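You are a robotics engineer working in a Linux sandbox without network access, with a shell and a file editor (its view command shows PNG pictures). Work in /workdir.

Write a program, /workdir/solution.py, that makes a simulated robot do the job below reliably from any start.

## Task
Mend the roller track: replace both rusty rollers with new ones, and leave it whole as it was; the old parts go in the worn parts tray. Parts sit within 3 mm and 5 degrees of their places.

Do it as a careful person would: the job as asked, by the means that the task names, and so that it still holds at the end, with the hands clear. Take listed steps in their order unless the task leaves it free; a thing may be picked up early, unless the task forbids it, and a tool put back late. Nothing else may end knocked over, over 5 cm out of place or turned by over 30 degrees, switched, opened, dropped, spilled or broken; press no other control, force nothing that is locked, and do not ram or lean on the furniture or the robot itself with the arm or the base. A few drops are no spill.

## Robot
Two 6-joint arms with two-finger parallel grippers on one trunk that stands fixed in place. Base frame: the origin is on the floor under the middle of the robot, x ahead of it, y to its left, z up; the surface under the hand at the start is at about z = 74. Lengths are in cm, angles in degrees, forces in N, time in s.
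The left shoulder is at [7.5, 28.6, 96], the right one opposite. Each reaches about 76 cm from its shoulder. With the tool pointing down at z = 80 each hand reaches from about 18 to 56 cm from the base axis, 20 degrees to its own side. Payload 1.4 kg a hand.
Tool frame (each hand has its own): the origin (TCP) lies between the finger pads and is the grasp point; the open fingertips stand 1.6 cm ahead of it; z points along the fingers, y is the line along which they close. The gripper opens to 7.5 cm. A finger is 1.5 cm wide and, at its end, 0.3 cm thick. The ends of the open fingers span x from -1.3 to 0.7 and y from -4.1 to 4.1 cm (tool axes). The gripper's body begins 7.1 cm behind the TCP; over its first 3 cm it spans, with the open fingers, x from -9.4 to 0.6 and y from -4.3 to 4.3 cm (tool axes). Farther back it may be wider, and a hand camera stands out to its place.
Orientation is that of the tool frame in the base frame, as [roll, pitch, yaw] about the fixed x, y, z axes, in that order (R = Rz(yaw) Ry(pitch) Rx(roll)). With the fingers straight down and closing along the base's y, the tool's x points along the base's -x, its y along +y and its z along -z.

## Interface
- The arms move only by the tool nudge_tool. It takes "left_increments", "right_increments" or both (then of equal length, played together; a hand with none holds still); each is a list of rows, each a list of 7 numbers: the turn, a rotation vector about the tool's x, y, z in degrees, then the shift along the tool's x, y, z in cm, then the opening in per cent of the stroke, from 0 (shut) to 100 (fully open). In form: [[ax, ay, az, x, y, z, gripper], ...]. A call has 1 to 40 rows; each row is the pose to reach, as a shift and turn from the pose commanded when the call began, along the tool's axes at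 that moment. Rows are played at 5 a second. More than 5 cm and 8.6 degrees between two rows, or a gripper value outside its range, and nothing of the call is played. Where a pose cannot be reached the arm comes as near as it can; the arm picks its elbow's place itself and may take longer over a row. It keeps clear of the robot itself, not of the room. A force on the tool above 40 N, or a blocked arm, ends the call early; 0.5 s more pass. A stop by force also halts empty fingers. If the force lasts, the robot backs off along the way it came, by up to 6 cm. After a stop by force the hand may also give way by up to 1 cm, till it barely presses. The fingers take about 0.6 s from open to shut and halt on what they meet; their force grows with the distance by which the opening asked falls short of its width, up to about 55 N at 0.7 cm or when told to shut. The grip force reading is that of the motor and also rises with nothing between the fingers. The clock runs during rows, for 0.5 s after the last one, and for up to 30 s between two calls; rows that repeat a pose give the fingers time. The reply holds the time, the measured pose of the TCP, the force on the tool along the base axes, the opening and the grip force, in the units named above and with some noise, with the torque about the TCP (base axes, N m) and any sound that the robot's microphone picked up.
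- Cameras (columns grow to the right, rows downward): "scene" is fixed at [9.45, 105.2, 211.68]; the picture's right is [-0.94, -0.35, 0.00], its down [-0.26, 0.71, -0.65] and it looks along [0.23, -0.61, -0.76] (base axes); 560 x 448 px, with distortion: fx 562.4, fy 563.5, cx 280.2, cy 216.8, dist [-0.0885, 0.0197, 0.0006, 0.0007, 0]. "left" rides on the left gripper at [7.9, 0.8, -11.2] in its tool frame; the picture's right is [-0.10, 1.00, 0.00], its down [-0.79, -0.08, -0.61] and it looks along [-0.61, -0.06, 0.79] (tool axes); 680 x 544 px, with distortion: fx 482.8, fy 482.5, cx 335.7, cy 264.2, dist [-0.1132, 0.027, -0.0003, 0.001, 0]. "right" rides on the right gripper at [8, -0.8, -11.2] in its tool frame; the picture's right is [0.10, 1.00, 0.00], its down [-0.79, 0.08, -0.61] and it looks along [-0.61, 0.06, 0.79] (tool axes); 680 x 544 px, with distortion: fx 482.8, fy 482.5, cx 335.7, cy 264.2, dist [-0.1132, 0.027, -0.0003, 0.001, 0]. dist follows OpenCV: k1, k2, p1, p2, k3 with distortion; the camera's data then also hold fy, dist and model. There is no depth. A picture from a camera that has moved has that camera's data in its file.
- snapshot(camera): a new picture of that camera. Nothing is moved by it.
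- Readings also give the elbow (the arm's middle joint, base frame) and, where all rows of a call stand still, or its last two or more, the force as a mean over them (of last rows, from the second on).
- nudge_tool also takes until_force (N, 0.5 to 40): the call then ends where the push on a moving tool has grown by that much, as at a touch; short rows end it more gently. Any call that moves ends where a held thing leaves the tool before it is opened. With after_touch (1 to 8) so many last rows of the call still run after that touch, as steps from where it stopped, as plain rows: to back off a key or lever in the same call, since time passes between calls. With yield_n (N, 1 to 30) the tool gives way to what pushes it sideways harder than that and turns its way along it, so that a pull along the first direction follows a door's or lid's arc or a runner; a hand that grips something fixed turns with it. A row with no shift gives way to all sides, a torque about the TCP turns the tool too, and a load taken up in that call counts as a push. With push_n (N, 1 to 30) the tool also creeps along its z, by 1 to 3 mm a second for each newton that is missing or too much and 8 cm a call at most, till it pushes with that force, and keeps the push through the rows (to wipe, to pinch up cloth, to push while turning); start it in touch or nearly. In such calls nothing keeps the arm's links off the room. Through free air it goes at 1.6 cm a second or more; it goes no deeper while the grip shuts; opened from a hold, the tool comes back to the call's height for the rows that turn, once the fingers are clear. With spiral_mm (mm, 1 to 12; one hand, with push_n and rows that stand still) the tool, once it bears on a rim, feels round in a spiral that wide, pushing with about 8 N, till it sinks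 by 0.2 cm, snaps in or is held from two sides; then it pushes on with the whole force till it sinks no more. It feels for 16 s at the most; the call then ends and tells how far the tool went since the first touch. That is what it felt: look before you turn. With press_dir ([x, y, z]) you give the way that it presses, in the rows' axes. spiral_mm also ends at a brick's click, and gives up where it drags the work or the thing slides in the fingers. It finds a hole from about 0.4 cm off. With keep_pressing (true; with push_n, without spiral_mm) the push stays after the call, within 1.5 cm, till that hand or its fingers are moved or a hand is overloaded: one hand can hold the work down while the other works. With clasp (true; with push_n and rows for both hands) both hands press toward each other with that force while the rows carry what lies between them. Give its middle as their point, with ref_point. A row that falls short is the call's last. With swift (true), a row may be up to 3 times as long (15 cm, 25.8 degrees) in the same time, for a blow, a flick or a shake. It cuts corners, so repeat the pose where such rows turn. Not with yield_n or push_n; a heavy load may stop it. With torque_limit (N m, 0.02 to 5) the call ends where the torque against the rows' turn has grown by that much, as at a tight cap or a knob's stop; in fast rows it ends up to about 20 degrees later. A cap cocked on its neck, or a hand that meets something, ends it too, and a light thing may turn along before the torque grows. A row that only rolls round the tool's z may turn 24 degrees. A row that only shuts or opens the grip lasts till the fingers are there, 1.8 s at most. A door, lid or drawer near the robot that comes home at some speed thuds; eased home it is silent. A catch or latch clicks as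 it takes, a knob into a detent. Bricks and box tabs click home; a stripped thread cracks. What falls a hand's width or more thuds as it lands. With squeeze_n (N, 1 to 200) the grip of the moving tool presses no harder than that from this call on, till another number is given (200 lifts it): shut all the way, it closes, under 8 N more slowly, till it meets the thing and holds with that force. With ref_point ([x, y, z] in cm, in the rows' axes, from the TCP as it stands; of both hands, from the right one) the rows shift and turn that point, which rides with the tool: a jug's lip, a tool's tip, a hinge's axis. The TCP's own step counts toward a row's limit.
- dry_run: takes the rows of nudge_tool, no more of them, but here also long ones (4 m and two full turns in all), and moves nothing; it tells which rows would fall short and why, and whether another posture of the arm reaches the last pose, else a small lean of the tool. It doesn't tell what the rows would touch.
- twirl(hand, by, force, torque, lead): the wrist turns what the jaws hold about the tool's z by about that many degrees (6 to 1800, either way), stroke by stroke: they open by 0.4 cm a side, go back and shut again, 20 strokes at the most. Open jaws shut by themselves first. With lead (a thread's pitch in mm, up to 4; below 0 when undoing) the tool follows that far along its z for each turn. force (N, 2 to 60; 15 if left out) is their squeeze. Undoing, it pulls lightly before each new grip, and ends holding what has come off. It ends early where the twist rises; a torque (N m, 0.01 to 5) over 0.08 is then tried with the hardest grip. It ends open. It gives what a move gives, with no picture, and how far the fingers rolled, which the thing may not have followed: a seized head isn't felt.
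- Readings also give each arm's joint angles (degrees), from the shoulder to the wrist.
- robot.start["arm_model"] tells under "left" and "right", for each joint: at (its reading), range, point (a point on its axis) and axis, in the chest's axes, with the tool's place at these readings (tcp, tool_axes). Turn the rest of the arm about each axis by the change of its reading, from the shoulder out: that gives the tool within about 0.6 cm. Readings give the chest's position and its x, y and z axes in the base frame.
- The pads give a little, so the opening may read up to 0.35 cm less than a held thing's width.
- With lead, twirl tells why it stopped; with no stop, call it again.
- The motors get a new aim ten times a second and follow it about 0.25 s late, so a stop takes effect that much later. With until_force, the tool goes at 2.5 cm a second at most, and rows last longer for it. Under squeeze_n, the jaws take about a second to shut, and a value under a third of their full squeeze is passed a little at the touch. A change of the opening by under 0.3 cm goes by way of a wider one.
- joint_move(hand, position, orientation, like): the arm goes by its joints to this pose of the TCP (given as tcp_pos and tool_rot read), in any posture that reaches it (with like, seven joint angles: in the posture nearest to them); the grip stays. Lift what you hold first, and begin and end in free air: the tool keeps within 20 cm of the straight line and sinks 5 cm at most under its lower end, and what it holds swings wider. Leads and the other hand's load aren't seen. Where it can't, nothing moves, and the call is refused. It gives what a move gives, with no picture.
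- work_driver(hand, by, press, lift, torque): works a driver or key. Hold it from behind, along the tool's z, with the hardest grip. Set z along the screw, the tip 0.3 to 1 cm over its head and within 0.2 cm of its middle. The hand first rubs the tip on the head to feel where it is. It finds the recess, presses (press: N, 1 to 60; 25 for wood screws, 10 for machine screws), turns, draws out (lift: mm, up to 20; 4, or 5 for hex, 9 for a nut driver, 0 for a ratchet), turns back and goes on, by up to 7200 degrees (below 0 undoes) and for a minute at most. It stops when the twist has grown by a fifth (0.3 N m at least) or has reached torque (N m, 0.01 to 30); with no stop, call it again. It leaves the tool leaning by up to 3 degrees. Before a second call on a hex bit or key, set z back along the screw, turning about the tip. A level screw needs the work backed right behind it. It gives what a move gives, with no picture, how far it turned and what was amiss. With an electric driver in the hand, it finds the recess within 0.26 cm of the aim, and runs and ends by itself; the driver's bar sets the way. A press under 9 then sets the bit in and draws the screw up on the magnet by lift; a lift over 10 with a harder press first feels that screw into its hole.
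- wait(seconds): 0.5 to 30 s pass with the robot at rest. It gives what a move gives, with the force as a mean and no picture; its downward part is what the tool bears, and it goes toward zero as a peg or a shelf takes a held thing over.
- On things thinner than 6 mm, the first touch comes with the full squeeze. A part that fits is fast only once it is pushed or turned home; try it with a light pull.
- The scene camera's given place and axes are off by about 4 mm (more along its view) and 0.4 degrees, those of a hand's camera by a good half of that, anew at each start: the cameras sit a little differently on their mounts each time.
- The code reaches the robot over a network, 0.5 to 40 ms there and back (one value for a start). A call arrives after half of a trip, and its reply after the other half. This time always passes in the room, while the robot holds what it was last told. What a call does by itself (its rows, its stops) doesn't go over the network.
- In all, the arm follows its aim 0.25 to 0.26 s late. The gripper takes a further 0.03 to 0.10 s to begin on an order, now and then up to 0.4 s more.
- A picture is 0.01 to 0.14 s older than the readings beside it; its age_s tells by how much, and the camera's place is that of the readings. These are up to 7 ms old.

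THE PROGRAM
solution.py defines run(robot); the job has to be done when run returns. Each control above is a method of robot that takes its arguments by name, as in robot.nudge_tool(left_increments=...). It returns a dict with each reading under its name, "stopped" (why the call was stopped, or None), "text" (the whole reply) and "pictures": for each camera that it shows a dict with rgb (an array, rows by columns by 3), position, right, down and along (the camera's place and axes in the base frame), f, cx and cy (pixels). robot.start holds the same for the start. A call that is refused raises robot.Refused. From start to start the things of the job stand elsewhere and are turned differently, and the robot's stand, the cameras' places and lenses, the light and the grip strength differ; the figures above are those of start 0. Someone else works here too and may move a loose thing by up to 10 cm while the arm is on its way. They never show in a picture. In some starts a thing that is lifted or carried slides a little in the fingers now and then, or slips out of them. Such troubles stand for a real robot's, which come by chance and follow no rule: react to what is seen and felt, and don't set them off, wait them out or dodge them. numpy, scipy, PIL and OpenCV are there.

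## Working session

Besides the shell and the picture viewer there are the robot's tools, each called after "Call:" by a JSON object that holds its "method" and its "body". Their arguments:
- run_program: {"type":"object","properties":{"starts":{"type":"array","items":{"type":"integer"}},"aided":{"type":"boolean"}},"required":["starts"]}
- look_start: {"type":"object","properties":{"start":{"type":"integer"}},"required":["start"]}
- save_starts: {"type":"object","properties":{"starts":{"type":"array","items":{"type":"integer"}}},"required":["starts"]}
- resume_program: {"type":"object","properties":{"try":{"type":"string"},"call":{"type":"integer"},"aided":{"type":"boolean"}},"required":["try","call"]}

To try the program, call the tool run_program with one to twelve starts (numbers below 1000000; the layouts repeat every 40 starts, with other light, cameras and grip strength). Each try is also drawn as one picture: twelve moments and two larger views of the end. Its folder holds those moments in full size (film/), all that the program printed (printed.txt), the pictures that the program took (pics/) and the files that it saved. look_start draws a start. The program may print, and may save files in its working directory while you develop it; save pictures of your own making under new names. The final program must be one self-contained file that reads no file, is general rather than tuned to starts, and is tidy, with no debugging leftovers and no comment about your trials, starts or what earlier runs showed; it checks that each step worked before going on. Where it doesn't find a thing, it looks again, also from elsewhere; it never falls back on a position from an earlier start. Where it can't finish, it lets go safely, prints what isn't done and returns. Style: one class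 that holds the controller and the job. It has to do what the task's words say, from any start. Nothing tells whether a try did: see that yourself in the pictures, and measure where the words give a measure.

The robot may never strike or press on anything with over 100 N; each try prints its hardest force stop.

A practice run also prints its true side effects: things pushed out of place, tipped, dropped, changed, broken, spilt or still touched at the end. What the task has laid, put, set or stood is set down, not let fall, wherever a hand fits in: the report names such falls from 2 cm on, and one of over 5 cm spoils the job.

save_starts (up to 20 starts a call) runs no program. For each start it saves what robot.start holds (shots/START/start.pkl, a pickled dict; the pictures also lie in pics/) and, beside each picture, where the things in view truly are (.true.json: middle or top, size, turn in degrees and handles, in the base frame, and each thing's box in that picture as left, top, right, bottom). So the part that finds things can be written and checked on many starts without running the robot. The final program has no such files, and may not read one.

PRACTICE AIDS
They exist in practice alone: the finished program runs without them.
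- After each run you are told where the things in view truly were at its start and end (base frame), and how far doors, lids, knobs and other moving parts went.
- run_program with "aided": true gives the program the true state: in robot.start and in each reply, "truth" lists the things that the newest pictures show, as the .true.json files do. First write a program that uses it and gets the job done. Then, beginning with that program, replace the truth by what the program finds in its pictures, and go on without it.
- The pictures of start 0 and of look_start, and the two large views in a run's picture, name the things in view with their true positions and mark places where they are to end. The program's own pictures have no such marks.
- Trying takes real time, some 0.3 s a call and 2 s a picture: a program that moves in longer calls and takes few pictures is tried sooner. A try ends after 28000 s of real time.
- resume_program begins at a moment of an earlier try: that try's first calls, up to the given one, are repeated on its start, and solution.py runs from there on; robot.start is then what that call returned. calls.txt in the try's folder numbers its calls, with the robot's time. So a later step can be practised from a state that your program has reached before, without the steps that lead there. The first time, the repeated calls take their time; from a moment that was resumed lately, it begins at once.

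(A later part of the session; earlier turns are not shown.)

```bash
cd /workdir/dev; ls -la; wc -l p0_dev.py p1_geom.py p2_vis.py p3_job.py; cat mk.sh; cat p0_dev.py; cat p1_geom.py
```

```text
total 324
drwxr-xr-x 2 agent agent  4096 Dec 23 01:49 .
drwxr-xr-x 8 agent agent  4096 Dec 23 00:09 ..
-rw-r--r-- 1 agent agent   861 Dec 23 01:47 b1.py
-rw-r--r-- 1 agent agent  2241 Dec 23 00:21 calib.py
-rw-r--r-- 1 agent agent   922 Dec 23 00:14 col.py
-rw-r--r-- 1 agent agent  1961 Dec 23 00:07 common.py
-rw-r--r-- 1 agent agent  1606 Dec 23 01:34 dump.py
-rw-r--r-- 1 agent agent   727 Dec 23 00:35 dv.py
-rw-r--r-- 1 agent agent  1172 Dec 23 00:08 e1.py
-rw-r--r-- 1 agent agent   876 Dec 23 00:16 e2.py
-rw-r--r-- 1 agent agent   763 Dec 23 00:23 e3.py
-rw-r--r-- 1 agent agent   327 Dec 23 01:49 ed.py
-rw-r--r-- 1 agent agent   448 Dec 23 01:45 k2.py
-rw-r--r-- 1 agent agent  1000 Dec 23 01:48 k3.py
-rw-r--r-- 1 agent agent  1363 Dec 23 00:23 kin_part.py
-rw-r--r-- 1 agent agent  3048 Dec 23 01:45 ks.py
-rw-r--r-- 1 agent agent   154 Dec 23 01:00 mk.sh
-rw-r--r-- 1 agent agent   694 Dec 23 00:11 mont.py
-rw-r--r-- 1 agent agent   177 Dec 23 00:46 mv.py
-rw-r--r-- 1 agent agent  1143 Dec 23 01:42 p0_dev.py
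-rw-r--r-- 1 agent agent 12172 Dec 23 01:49 p1_geom.py
-rw-r--r-- 1 agent agent 11335 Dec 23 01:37 p1_old.py
-rw-r--r-- 1 agent agent 11726 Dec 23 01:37 p2_old.py
-rw-r--r-- 1 agent agent 13187 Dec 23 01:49 p2_vis.py
-rw-r--r-- 1 agent agent  8891 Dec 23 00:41 p3_core.py
-rw-r--r-- 1 agent agent 38550 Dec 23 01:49 p3_job.py
-rw-r--r-- 1 agent agent 34867 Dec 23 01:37 p3_old.py
-rw-r--r-- 1 agent agent  1019 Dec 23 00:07 reach.py
-rw-r--r-- 1 agent agent  1345 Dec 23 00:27 reach2.py
-rw-r--r-- 1 agent agent   706 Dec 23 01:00 rp.py
-rw-r--r-- 1 agent agent  1547 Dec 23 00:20 t1.py
-rw-r--r-- 1 agent agent   882 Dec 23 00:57 t10.py
-rw-r--r-- 1 agent agent  1125 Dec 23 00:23 t2.py
-rw-r--r-- 1 agent agent   829 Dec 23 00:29 t3.py
-rw-r--r-- 1 agent agent   977 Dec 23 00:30 t4.py
-rw-r--r-- 1 agent agent   392 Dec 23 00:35 t5.py
-rw-r--r-- 1 agent agent  1461 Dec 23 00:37 t6.py
-rw-r--r-- 1 agent agent   484 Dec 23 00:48 t7.py
-rw-r--r-- 1 agent agent   297 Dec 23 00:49 t8.py
-rw-r--r-- 1 agent agent  1320 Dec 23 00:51 t9.py
-rw-r--r-- 1 agent agent   672 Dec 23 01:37 tc.py
-rw-r--r-- 1 agent agent   801 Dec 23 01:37 tc1.py
-rw-r--r-- 1 agent agent  1048 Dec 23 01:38 tc2.py
-rw-r--r-- 1 agent agent   868 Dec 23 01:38 tc3.py
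-rw-r--r-- 1 agent agent   725 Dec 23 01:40 tc4.py
-rw-r--r-- 1 agent agent  1176 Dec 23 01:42 tc5.py
-rw-r--r-- 1 agent agent 15115 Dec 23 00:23 vis.py
-rw-r--r-- 1 agent agent  5739 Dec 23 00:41 x1.py
-rw-r--r-- 1 agent agent  2161 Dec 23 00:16 xlib.py
   20 p0_dev.py
  316 p1_geom.py
  253 p2_vis.py
  782 p3_job.py
 1371 total
cd /workdir/dev; cat p1_geom.py p2_vis.py p0_dev.py p3_job.py $@ > ../solution.py; python3 -c "
import sys;sys.path.insert(0,'/workdir');import solution"
import pickle  # DEV
np.set_printoptions(precision=2, suppress=True, linewidth=250)  # DEV
shown = []  # DEV
def log(*a):  # DEV
    with open('dev.txt', 'a') as f: print(*a, file=f)  # DEV
def draw(v):  # DEV
    im = (255 * (v.rgb / 255) ** .8).astype(np.uint8)[:, :, ::-1].copy()  # DEV
    cv2.drawContours(im, cv2.findContours(1 - v.free, cv2.RETR_LIST, cv2.CHAIN_APPROX_SIMPLE)[0], -1, (255, 0, 255), 1)  # DEV
    for px, good in getattr(v, 'marks', []):  # DEV
        for p, g in zip(px, good): cv2.circle(im, tuple(int(t) for t in p * 16), 18, (0, 255, 0) if g else (0, 0, 255), -1, cv2.LINE_AA, 4)  # DEV
    return im  # DEV
class Recorder:  # DEV
    def __init__(s, robot): s.robot, s.start, s.Refused, s.calls = robot, robot.start, robot.Refused, []  # DEV
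    def __getattr__(s, name):  # DEV
        def call(**kw):  # DEV
            r = getattr(s.robot, name)(**kw); s.calls.append((name, kw, r)); return r  # DEV
        return call  # DEV
    def save(s):  # DEV
        pickle.dump((s.start, s.calls), open('log.pkl', 'wb'))  # DEV
        for k, v in enumerate(shown): cv2.imwrite('v%03d.jpg' % (k + 1), draw(v))  # DEV
from types import SimpleNamespace

import cv2
import numpy as np
from scipy.spatial.transform import Rotation

X, Y, Z = np.eye(3)

# Materials and their rough colours.
BENCH, TEAL, RUST, WOOD, RED, BLUE, BLACK, STEEL, GREY = range(9)
PAINT = np.array([[85, 105, 135], [80, 195, 190], [135, 78, 52], [185, 150, 105], [195, 65, 60],
                  [20, 45, 105], [38, 38, 42], [170, 178, 190], [150, 160, 170]], float)

# How well each material (row) goes with the label that a pixel gets by its colour (column).
LIKENESS = np.array([[1, 0.5, 0.3, 0.6, 0.5, 0.5], [0.04, 1, 0, 0, 0, 0], [0.1, 0, 1, 0.3, 0.3, 0],
                     [0.04, 0, 0.1, 1, 0, 0], [0.04, 0, 0.2, 0, 1, 0], [0.04, 0, 0, 0, 0, 1],
                     [1, 0.6, 0.3, 0.3, 0.3, 0.15], [1, 0.15, 0.1, 0.3, 0.1, 0.1], [1, 0.15, 0.1, 0.15, 0.1, 0.1]])

# Sizes in cm. The track's frame: x along it to the robot's right, y away from the robot, z up.
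BENCH_Z = 74.0
SPACING = 6.6
BAR_IN, BAR_OUT, BAR_TOP = 7.82, 9.9, 4.62
RAIL_Y, RAIL_Z = 8.83, 5.8
RAIL_HALF = np.array([16.97, 0.93, 1.18])
PIN_X, PIN_HEIGHT = 9.9, 1.38
RADIUS, BODY, AXLE, AXLE_Z = 2.0, 7.2, 9.1, 3.8
NEAR, FAR = -1, 1
TRAY_HALF, TRAY_RIM, TRAY_FLOOR = np.array([12.0, 8.5]), 4.0, 0.4

# The arms: degrees that each joint gives per N cm, and the tool's height for crossing the bench.
SOFTNESS = np.array([0.0072, 0.0072, 0.0072, 0.058, 0.058, 0.058])
CROSSING_Z = BENCH_Z + 11.5
MOST_TROUBLES = 6

# Ways to hold a part, the best first: the TCP's place along and above the part's middle, and the fingers' lean.
RAIL_GRIPS = [(3.7, 0.9, lean) for lean in (20, 14, 26, 8, 0)]
ROLLER_GRIPS = [(0, 0.3, lean) for lean in (30, 25, 35, 20, 12)] + [(2, 0.3, 35)]

# The cells of maps of the bench.
CELL = 0.5
GRID = np.dstack(np.broadcast_arrays(*np.ogrid[10:85:CELL, -75:70:CELL], BENCH_Z))

# A finger's outline as the hand camera sees it: tool x, distance out from the pad, tool z.
FINGER = np.array([[-4.25, 0, -3.45], [-0.55, 0, 1.7], [0.8, 0, 1.4], [0.8, 0.18, 1.2], [0.8, 0.61, -1.35],
                   [0.8, 2.18, -5.1], [0.8, 2.35, -5.6], [0.8, 2.35, -6.4], [-3.0, 2.3, -6.6], [-5.5, 0, -6.6]])


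# ---------------------------------------------------------------- poses and kinematics

def unit(v):
    return v / (np.linalg.norm(v, axis=-1, keepdims=True) + 1e-12)


def pose(p=(0, 0, 0), R=None):
    T = np.eye(4)
    T[:3, 3] = p
    if R is not None:
        T[:3, :3] = R
    return T


def turn(axis, degrees):
    return cv2.Rodrigues(np.asarray(axis, float) * np.radians(degrees))[0]


def rotation(axes):
    """The rotation whose columns are nearest to these three axes."""
    return Rotation.from_matrix(np.transpose(axes)).as_matrix()


def angles(R):
    """The rotation vector of R in degrees."""
    return np.degrees(Rotation.from_matrix(R).as_rotvec())


def inverse(T):
    return pose(-T[:3, :3].T @ T[:3, 3], T[:3, :3].T)


def apply(T, points):
    return np.asarray(points, float) @ T[:3, :3].T + T[:3, 3]


def shifted(T, by):
    return pose(T[:3, 3] + by, T[:3, :3])


def nudged(T, d):
    """T moved by d: a shift (cm) and a turn (degrees) about its own origin, both in outer axes."""
    return pose(T[:3, 3] + d[:3], turn(d[3:], 1) @ T[:3, :3])


def gap(T, target):
    """The d for which nudged(T, d) is target."""
    return np.r_[target[:3, 3] - T[:3, 3], angles(target[:3, :3] @ T[:3, :3].T)]


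def heading(v):
    return np.degrees(np.arctan2(v[1], v[0]))


def flat(x, y, z, yaw):
    return pose((x, y, z), turn(Z, yaw))


def upright(T):
    """T rolled about its x axis till its y axis is level."""
    y = unit(np.cross(Z, T[:3, 0]))
    return pose(T[:3, 3], np.c_[T[:3, 0], y, np.cross(T[:3, 0], y)])


def facing(T, direction):
    """T, or T turned half round about its z axis, whichever has its x axis along the direction."""
    return T if T[:3, 0] @ direction >= 0 else T @ flat(0, 0, 0, 180)


def apart(a, b):
    return np.linalg.norm(np.subtract(a[:2], b[:2]))


def between(poses, step, swing):
    """The poses of a path after its first, at most step cm and swing degrees apart."""
    out = []
    for a, b in zip(poses, poses[1:]):
        d = gap(a, b)
        n = int(np.ceil(max(np.linalg.norm(d[:3]) / step, np.linalg.norm(d[3:]) / swing, 1)))
        out += [nudged(a, d * k / n) for k in range(1, n + 1)]
    return out


def forward(arm, q):
    """The tool's pose at joint angles q, and its Jacobian per degree."""
    T, points, axes = np.eye(4), [], []
    for point, axis, angle in zip(arm.points, arm.axes, q - arm.at):
        points.append(apply(T, point))
        axes.append(T[:3, :3] @ axis)
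        R = turn(axis, angle)
        T = T @ pose(point - R @ point, R)
    T = T @ arm.home
    return T, np.vstack([np.radians(np.cross(axes, T[:3, 3] - points)).T, np.transpose(axes)])


def solve(arm, target, q, margin=1.0):
    """Joint angles near q for a tool pose, and by how much they miss it."""
    weight = np.array([1, 1, 1, 0.3, 0.3, 0.3])
    last = np.inf
    for _ in range(40):
        T, J = forward(arm, q)
        error = gap(T, target) * weight
        miss = np.linalg.norm(error)
        if miss < 0.003 or abs(last - miss) < 0.002 * miss:
            break
        J, last = J * weight[:, None], miss
        dq = np.linalg.solve(J.T @ J + 3e-4 * np.eye(6), J.T @ error)
        q = np.clip(q + dq / max(1, np.abs(dq).max() / 20), arm.low + margin, arm.high - margin)
    return q, miss


# ---------------------------------------------------------------- solid models

def prism(outline, y0, y1, paint):
    """A convex outline in (x, z), counter-clockwise, drawn out along y."""
    a = np.array([[x, y0, z] for x, z in outline], float)
    b = a + Y * (y1 - y0)
    a1, b1 = np.roll(a, -1, 0), np.roll(b, -1, 0)
    normals = np.vstack([unit(np.cross(Y, a1 - a)), -Y, Y])
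    planes = np.c_[normals, (normals * np.vstack([a, a[0], b[0]])).sum(1)]
    edges = np.concatenate([np.stack(ends, 1) for ends in ((a, a1), (b, b1), (a, b))])
    return dict(planes=planes, edges=edges, paint=paint)


def box(x0, x1, y0, y1, z0, z1, paint):
    return prism([(x0, z0), (x1, z0), (x1, z1), (x0, z1)], y0, y1, paint)


def rod(a, b, radius, paint, **extra):
    return dict(ends=np.array([a, b], float), radius=radius, paint=paint, **extra)


def placed(solids, T):
    out = []
    for solid in solids:
        if 'planes' in solid:
            normals = solid['planes'][:, :3] @ T[:3, :3].T
            planes = np.c_[normals, solid['planes'][:, 3] + normals @ T[:3, 3]]
            out.append(dict(solid, planes=planes, edges=apply(T, solid['edges'])))
        else:
            out.append(dict(solid, ends=apply(T, solid['ends'])))
    return out


def rail_model():
    x, y, z = RAIL_HALF
    holes = [rod((at, 0, z - 0.01), (at, 0, z + 0.01), 0.365, BLACK, rims=[1]) for at in (-PIN_X, PIN_X)]
    return [box(-x, x, -y, y, -z, z, TEAL)] + holes


def roller_model(paint):
    caps = [rod(s * BODY * X, s * 7.35 * X, 1.95, BLACK) for s in (-1, 1)]
    return [rod(-BODY * X, BODY * X, RADIUS, paint), *caps, rod(-7.7 * X, 7.7 * X, 0.85, BLACK, mute=True),
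            rod(-AXLE * X, AXLE * X, 0.4, STEEL, mute=True)]


def tray_model():
    x, y = TRAY_HALF
    return [box(-x, x, -y, y, 0, TRAY_RIM, RED)]


def frame_model():
    """The two side bars, each a sill with blocks between its chamfered slots."""
    solids = []
    for y0, y1 in ((-BAR_OUT, -BAR_IN), (BAR_IN, BAR_OUT)):
        solids.append(box(-17, 17, y0, y1, 0, 3.4, GREY))
        for k in range(-3, 3):
            a, b = k * SPACING, (k + 1) * SPACING
            left = [(a + 0.65, BAR_TOP), (a + 0.44, 4.4), (a + 0.44, 3.4)] if k > -3 else [(-17, BAR_TOP), (-17, 3.4)]
            right = [(b - 0.44, 3.4), (b - 0.44, 4.4), (b - 0.65, BAR_TOP)] if k < 2 else [(17, 3.4), (17, BAR_TOP)]
            solids.append(prism(left + right, y0, y1, GREY))
    return solids


def track_model(slots, sides):
    solids = frame_model()
    for side in sides:
        solids += placed(rail_model(), rail_pose(side))
    for slot, paint in enumerate(slots):
        if paint is not None:
            solids += placed(roller_model(paint), slot_pose(slot))
    return solids


def rail_pose(side=NEAR, height=0.0):
    return pose((0, side * RAIL_Y, RAIL_Z + height))


def slot_pose(slot, tip_y=AXLE, tip_z=AXLE_Z, tilt=0.0, aside=0.0):
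    """A roller in the track's frame, given by its far tip and by how far its near end is raised."""
    R = turn(X, -tilt) @ turn(Z, -90)
    return pose(np.array([(slot - 2) * SPACING + aside, tip_y, tip_z]) + AXLE * R[:, 0], R)


def grip_pose(along, height, pitch):
    """The tool in the frame of a long part: camera over its +x end, fingers leaning toward -x."""
    return pose((along, 0, height), turn(X, 180) @ turn(Y, -pitch))


def make_part(paint, T, seat=None):
    """A rail or a roller at T; seat is its pose in the track's frame if it sits there."""
    rail = paint == TEAL
    return SimpleNamespace(paint=paint, T=T, seat=seat, model=rail_model() if rail else roller_model(paint),
                           width=1.86 if rail else 3.95, reach=RAIL_HALF[0] if rail else AXLE,
                           weight=2.0 if rail else 2.5, grip=None, slot=None, handed=False)


def cast(solids, eye, rays):
    """The first solid on each ray: its distance, its paint and the upward part of its normal."""
    rows = np.arange(len(rays))
    distance, paint, up = np.full(len(rays), 1e4), np.full(len(rays), BENCH), np.ones(len(rays))
    for solid in solids:
        if 'planes' in solid:
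            normals, offsets = solid['planes'][:, :3], solid['planes'][:, 3]
        else:
            a, b = solid['ends']
            axis = unit(b - a)
            normals, offsets = np.array([-axis, axis]), np.array([-axis @ a, axis @ b])
        slope = rays @ normals.T + 1e-12
        t = (offsets - normals @ eye) / slope
        entries = np.where(slope < 0, t, -1e4)
        face = entries.argmax(1)
        enter, leave, rise = entries[rows, face], np.where(slope > 0, t, 1e4).min(1), normals[face, 2]
        if 'ends' in solid:
            o = eye - a - axis * ((eye - a) @ axis)
            r = rays - np.outer(rays @ axis, axis)
            rr, ro = (r * r).sum(1) + 1e-12, r @ o
            square = ro ** 2 - rr * (o @ o - solid['radius'] ** 2)
            root = np.sqrt(np.maximum(square, 0))
            t0, t1 = (-ro - root) / rr, np.where(square > 0, (-ro + root) / rr, -1e4)
            rise = np.where(t0 > enter, (o[2] + t0 * r[:, 2]) / solid['radius'], rise)
            enter, leave = np.maximum(enter, t0), np.minimum(leave, t1)
        hit = (enter < leave) & (enter > 0) & (enter < distance)
        distance[hit], paint[hit], up[hit] = enter[hit], solid['paint'], rise[hit]
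    return distance, paint, up


def along_lines(lines, step):
    """Evenly spaced points on line segments, as rows of point and direction."""
    rows = [np.zeros((0, 6))]
    for a, b in lines:
        length = np.linalg.norm(b - a)
        if length > 0.6:
            n = int(np.ceil(length / step)) + (length < 3)
            rows.append(np.c_[a + np.outer((np.arange(n) + 0.5) / n, b - a), np.tile(unit(b - a), (n, 1))])
    return np.vstack(rows)


def outline(solids, eye, step):
    """Points on the solids' edges and silhouettes, as rows of point and direction."""
    rows = []
    for solid in solids:
        if solid.get('mute'):
            continue
        if 'planes' in solid:
            rows.append(along_lines(solid['edges'], step))
            continue
        ends, radius = solid['ends'], solid['radius']
        axis = unit(ends[1] - ends[0])
        o = eye - ends[0] - axis * ((eye - ends[0]) @ axis)
        e1, e2 = unit(o), unit(np.cross(axis, o))
        c = min(radius / np.linalg.norm(o), 1)
        rows.append(along_lines([ends + radius * (c * e1 + s * np.sqrt(1 - c * c) * e2) for s in (-1, 1)], step))
        w = np.linspace(0, 2 * np.pi, max(12, int(12 * radius / step)), endpoint=False)[:, None]
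        for end in ends[solid.get('rims', [0, 1])]:
            rows.append(np.c_[end + radius * (np.cos(w) * e1 + np.sin(w) * e2), np.cos(w) * e2 - np.sin(w) * e1])
    return np.vstack(rows)
```

```bash
cd /workdir/dev; cat p2_vis.py
```

```text
# ---------------------------------------------------------------- pictures

def make_view(picture):
    """A picture with its camera, a material label for each pixel and a mask of usable pixels."""
    rgb = picture['rgb'].astype(np.float32)
    log = np.log(cv2.GaussianBlur(rgb, (0, 0), 1.0) + 8)
    red, blue = log[..., 0] - log[..., 1], log[..., 2] - log[..., 1]
    warm = (blue < -0.12) & (blue > -0.52) & (red > 0.07)
    label = np.zeros(red.shape, np.uint8)
    label[(red < -0.42) & (np.abs(blue) < 0.21)] = TEAL
    label[warm] = WOOD
    label[warm & (red > 0.12 - 0.55 * blue)] = RUST
    label[(red > 0.5 - 1.2 * blue) & (red > 0.5)] = RED
    label[(blue > 0.42) & (red < -0.2)] = BLUE
    light = log.mean(2)
    bench = (label == BENCH) & (blue - red > 0.26) & (blue > 0.08)
    bright = light > (np.median(light[bench]) if bench.any() else 0) + 0.25
    steel = (label == BENCH) & bright & (blue > -0.12) & (red > -0.2)
    free = np.zeros_like(label)
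    free[4:-4, 4:-4] = 1
    K = np.array([[picture['f'], 0, picture['cx']], [0, picture.get('fy', picture['f']), picture['cy']], [0, 0, 1]])
    return SimpleNamespace(rgb=rgb, label=label, bench=bench & ~steel, steel=steel, free=free,
                           clear=free, K=K, dist=np.array(picture.get('dist', np.zeros(5)), float),
                           T=pose(picture['position'], rotation([picture[key] for key in ('right', 'down', 'along')])))


def project(view, points):
    local = apply(inverse(view.T), points)
    x, y = (np.clip(local[..., k] / np.maximum(local[..., 2], 1e-3), -1.3, 1.3) for k in (0, 1))
    k1, k2, p1, p2, k3 = view.dist
    r2 = x * x + y * y
    gain = 1 + r2 * (k1 + r2 * (k2 + r2 * k3))
    bent = np.stack([x * gain + 2 * p1 * x * y + p2 * (r2 + 2 * x * x),
                     y * gain + p1 * (r2 + 2 * y * y) + 2 * p2 * x * y], -1)
    return bent * np.diag(view.K)[:2] + view.K[:2, 2]


def rays_of(view, pixels):
    xy = cv2.undistortPoints(np.asarray(pixels, float).reshape(-1, 1, 2), view.K, view.dist)[:, 0]
    return unit(np.c_[xy, np.ones(len(xy))]) @ view.T[:3, :3].T


def sample(image, pixels):
    ij = np.clip(np.rint(pixels), 0, [image.shape[1] - 1, image.shape[0] - 1]).astype(int)
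    return image[ij[..., 1], ij[..., 0]]


def gripper_outline(side, opening):
    """Polygons in the tool's frame that cover the gripper in its camera's picture."""
    half = opening / 2
    fingers = [(FINGER + Y * half) * [1, s, 1] for s in (-1, 1)]
    rack = [[0.8, -half - 2.2, -6.37], [0.8, 3.45 - half, -6.37], [0.8, 3.5 - half, -9], [-1, -half - 2.4, -9]]
    body = [[0.8, -3.85, -7.4], [0.8, 3.3, -7.4], [0.8, 3.7, -9], [0.8, -3.9, -9]]
    return [np.array(polygon) * [1, -side, 1] for polygon in fingers + [rack, body]]


def in_picture(view, rows):
    """Edge points that fall on usable pixels, with the pixel and the direction across the edge."""
    pixels = project(view, rows[:, :3])
    along = project(view, rows[:, :3] + 0.01 * rows[:, 3:]) - pixels
    keep = (sample(view.free, pixels) > 0) & (np.linalg.norm(along, axis=1) > 0.012)
    return rows[keep, :3], pixels[keep], unit(along[keep])[:, ::-1] * [1, -1]


def expected_edges(view, solids, others, step):
    """The solids' visible edge points, with the paints on their two sides and the change of colour."""
    eye, scene = view.T[:3, 3], solids + others
    points, pixels, across = in_picture(view, outline(solids, eye, step))
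    if len(points) == 0:
        return points, across, None, None
    depth = np.linalg.norm(points - eye, axis=1)
    sides = [cast(scene, eye, rays_of(view, pixels + s * across)) for s in (-1.5, 1.5)]
    colours = [PAINT[paint] * np.where(np.isin(paint, (STEEL, RED, RUST)), 1, 0.5 + 0.5 * np.clip(up, 0, 1))[:, None]
               for _, paint, up in sides]
    change = colours[1] - colours[0]
    keep = ((cast(scene, eye, unit(points - eye))[0] > depth - 0.12) & (np.linalg.norm(change, axis=1) > 22)
            & (np.minimum(sides[0][0], sides[1][0]) > 0.88 * depth))
    return points[keep], across[keep], change[keep], np.c_[sides[0][1], sides[1][1]][keep]


def seen_edges(view, pixels, across, change, paints, reach):
    """For each expected edge point, the offsets (px) and scores of the likeliest edges across it."""
    steps = np.arange(-reach - 4, reach + 5)
    line = pixels[:, None] + steps[None, :, None] * across[:, None]
    profile = sum(cv2.remap(view.rgb, (line + k * (across[:, ::-1] * [1, -1])[:, None]).astype(np.float32), None,
                            cv2.INTER_LINEAR, borderMode=cv2.BORDER_REPLICATE) for k in (-1.5, 0, 1.5)) / 3
    slope = cv2.filter2D(profile, -1, np.array([[-1, -2, 0, 2, 1]], np.float32) / 8)
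    size, light = np.linalg.norm(slope, axis=2), profile.mean(2) + 5
    label, free = sample(view.label, line), sample(view.free, line)

    def at(values, k=0):
        return values[:, 4 + k:len(steps) - 4 + k]

    agreement = (at(slope) * unit(change)[:, None]).sum(2) / (at(size) + 1e-6)
    shiny = np.zeros(len(pixels)) if paints is None else (paints == STEEL).any(1) & np.isin(paints, (STEEL, BENCH)).all(1)
    score = np.clip((at(size) - 1.5) / 6, 0, 1) * np.clip(2 * agreement + 0.2, 0.6 * shiny[:, None], 1)
    score *= (at(size) >= at(size, -1)) & (at(size) > at(size, 1)) & (at(free, -2) & at(free, 2) > 0)
    if paints is not None:
        score *= LIKENESS[paints[:, :1], at(label, -3)] * LIKENESS[paints[:, 1:], at(label, 3)]
        score *= np.where((at(label, -3) == at(label, 3)) & (at(label, 3) != BENCH) & (paints == BENCH).any(1)[:, None], 0.2, 1)
    bend = np.minimum(at(size, -1) - 2 * at(size) + at(size, 1), -1e-6)
    bloom = 0.47 * (at(light, 3) - at(light, -3)) / (at(light, 3) + at(light, -3))
    offset = steps[4:-4] + 0.5 * (at(size, -1) - at(size, 1)) / bend + bloom
    best = np.argsort(-score, axis=1)[:, :6]
    return np.take_along_axis(offset, best, 1), np.take_along_axis(score, best, 1)


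def align(view, edges_at, T, spread, reach):
    """Moves a body's pose T till its edges, given by edges_at(pose, step), lie on the picture's.

    spread says how far off T may be: along (cm) and about (degrees) its own axes.
    """
    def moved(d):
        return T @ nudged(np.eye(4), d)

    prior, d = np.diag(1 / np.square(spread)), np.zeros(6)
    for r in [reach] + [r for r in (22, 12, 6, 4) if r < reach]:
        points, across, change, paints = edges_at(moved(d), 1.0 if r > 12 else 0.55)
        if len(points) < 8:
            return SimpleNamespace(T=T, d=0 * d, support=0.0, count=0, sigma=np.array(spread, float))
        pixels, local = project(view, points), apply(inverse(moved(d)), points)
        offset, score = seen_edges(view, pixels, across, change, paints, r + 2)
        J = np.stack([((project(view, apply(moved(d + 1e-3 * e), local)) - pixels) * across).sum(1) / 1e-3
                      for e in np.eye(6)], 1)
        coarse = np.maximum(1, 14 / np.linalg.norm(points - view.T[:3, 3], axis=1))[:, None]
        offset, J, move = offset / coarse, J / coarse, np.zeros(6)
        for width in np.geomspace(r / 1.6, max(r / 6, 0.6), 8):
            belief = score * np.exp(-0.5 * ((offset - (J @ move)[:, None]) / width) ** 2)
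            belief /= belief.sum(1, keepdims=True) + 0.12
            found = belief.sum(1)
            target = (belief * offset).sum(1) / (found + 1e-9)
            weight = found / (2 * max(width, 0.8)) ** 2
            normal = J.T @ (J * weight[:, None]) + prior
            move = np.linalg.solve(normal, J.T @ (weight * target) - prior @ d)
        d = d + move
    good = (found > 0.5) & (np.abs(target - J @ move) < 1.3)
    view.marks = getattr(view, 'marks', []) + [(pixels, good)]  # DEV
    return SimpleNamespace(T=moved(d), d=d, support=good.mean(), count=int(good.sum()),
                           sigma=np.sqrt(np.diag(np.linalg.inv(normal))))


def fit(view, model, T, spread, reach=30, others=()):
    """The pose near T at which a solid model matches the picture; others may hide parts of it."""
    return align(view, lambda at, step: expected_edges(view, placed(model, at), list(others), step), T, spread, reach)


def merit(found):
    return found.support * found.count


def best_fit(view, model, T, spread, others, enough, tries=12):
    """The best of several fits, begun farther and farther from T till one has enough support."""
    best = None
    for d in np.random.default_rng(0).normal(size=(tries, 6)) * spread * np.sqrt(np.arange(tries) / 8)[:, None]:
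        marks = getattr(view, 'marks', [])  # DEV
        found = fit(view, model, T @ nudged(np.eye(4), d), spread, 32, others)
        found.marks, view.marks = getattr(view, 'marks', [])[len(marks):], marks  # DEV
        if best is None or merit(found) > merit(best):
            best = found
        if best.support > enough:
            break
    view.marks = view.marks + best.marks  # DEV
    return best


def fit_gripper(view, tool, side, opening):
    """The tool's pose from the fingers' dark outline in their own camera's picture."""
    left, right, rack, body = gripper_outline(side, opening)
    lines = [(f[k], f[k + 1])[::s] for f, s in ((left, -1), (right, 1)) for k in (0, 3, 4)]
    lines += [(rack[1] + side * 2 * Y, rack[1] + side * 0.4 * Y), (body[1] + side * 3.5 * Y, body[1] + side * 1.8 * Y)]

    def edges_at(at, step):
        rows = along_lines([apply(at, line) for line in lines], step / 3)
        points, _, across = in_picture(view, rows)
        return points, across, np.full((len(points), 3), -side * 1.0), None

    return align(view, edges_at, tool, [0.25, 0.25, 0.25, 0.2, 0.2, 0.2], 30)


def hide_gripper(view, tool, side, opening):
    mask = np.zeros_like(view.free)
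    for polygon in gripper_outline(side, opening):
        ring = along_lines(zip(polygon, np.roll(polygon, -1, 0)), 0.2)[:, :3]
        for points in (polygon, ring):
            cv2.fillPoly(mask, [np.rint(project(view, apply(tool, points))).astype(np.int32)], 1)
    view.free[cv2.dilate(mask, cv2.getStructuringElement(cv2.MORPH_ELLIPSE, (7, 7))) > 0] = 0


def hide_solids(view, solids):
    points = outline(solids, view.T[:3, 3], 1.0)[:, :3]
    hull = cv2.convexHull(np.rint(project(view, points)).astype(np.int32))
    view.clear = cv2.fillConvexPoly(view.free.copy(), hull, 0)


def material(view, paint):
    return view.steel if paint == STEEL else view.label == paint


def from_above(view, mask, height):
    """A mask of the picture laid out on GRID, as if all that it shows lay at this height."""
    pixels = project(view, GRID + Z * height).astype(np.float32)
    return cv2.remap((mask * view.clear).astype(np.float32), pixels, None, cv2.INTER_LINEAR)


def within(points, T, half):
    return (np.abs(apply(inverse(T), points)[..., :2]) <= half).all(-1)


def stamp(yaw, half, centres=((0, 0),)):
    """Like rectangles around these centres, all turned by yaw, as a kernel for maps on GRID."""
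    n = int(np.linalg.norm(np.abs(centres).max(0) + half) / CELL) + 1
    cells = np.dstack([*np.mgrid[-n:n + 1, -n:n + 1] * CELL, np.zeros((2 * n + 1, 2 * n + 1))])
    return np.any([within(cells, flat(0, 0, 0, yaw) @ pose((x, y, 0)), half) for x, y in centres], 0).astype(np.float32)


def share(image, kernel):
    """For each cell, the image's mean under the kernel."""
    return cv2.filter2D(image, -1, kernel / kernel.sum(), borderType=cv2.BORDER_CONSTANT)


def matches(view, layers, least, yaws=range(-180, 0, 4)):
    """Poses on the bench, best first, at which a pattern stands out in the picture.

    Each of its layers has a material, a height, and the half size and the centres of its rectangles.
    """
    scores = np.zeros((len(yaws), *GRID.shape[:2]))
    for paint, height, half, centres in layers:
        hit, seen = from_above(view, material(view, paint), height), from_above(view, view.clear, height)
        for score, yaw in zip(scores, yaws):
            kernels = [stamp(yaw, np.add(half, more), centres) for more in (0, 0.8, 2.0)]
            core, inner, outer = (cv2.filter2D(image, -1, kernel, borderType=cv2.BORDER_CONSTANT)
                                  for image, kernel in zip((1.6 * hit - 0.6 * seen, hit, hit), kernels))
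            score += core / kernels[0].sum() - (outer - inner) / (kernels[2].sum() - kernels[1].sum())
    best, way, out = scores.max(0) / len(layers), scores.argmax(0), []
    while best.max() > least and len(out) < 6:
        cell = np.unravel_index(best.argmax(), best.shape)
        out.append(pose(GRID[cell], turn(Z, yaws[way[cell]])))
        view.scores = getattr(view, 'scores', []) + [best.max()]  # DEV
        best[within(GRID, out[-1], (5, 3))] = 0
    return out


def slot_paints(view, track):
    """What the picture shows in each of the track's slots: RUST, STEEL or None."""
    paints = []
    for slot in range(5):
        pixels = project(view, apply(track @ slot_pose(slot), np.mgrid[-6:6:13j, -1:1:5j, 1:1:1j].reshape(3, -1).T))
        seen = sample(view.clear, pixels) > 0
        part = {paint: sample(material(view, paint), pixels)[seen].sum() / max(seen.sum(), 8) for paint in (RUST, STEEL)}
        paints.append(max(part, key=part.get) if max(part.values()) > 0.3 else None)
    return paints
```

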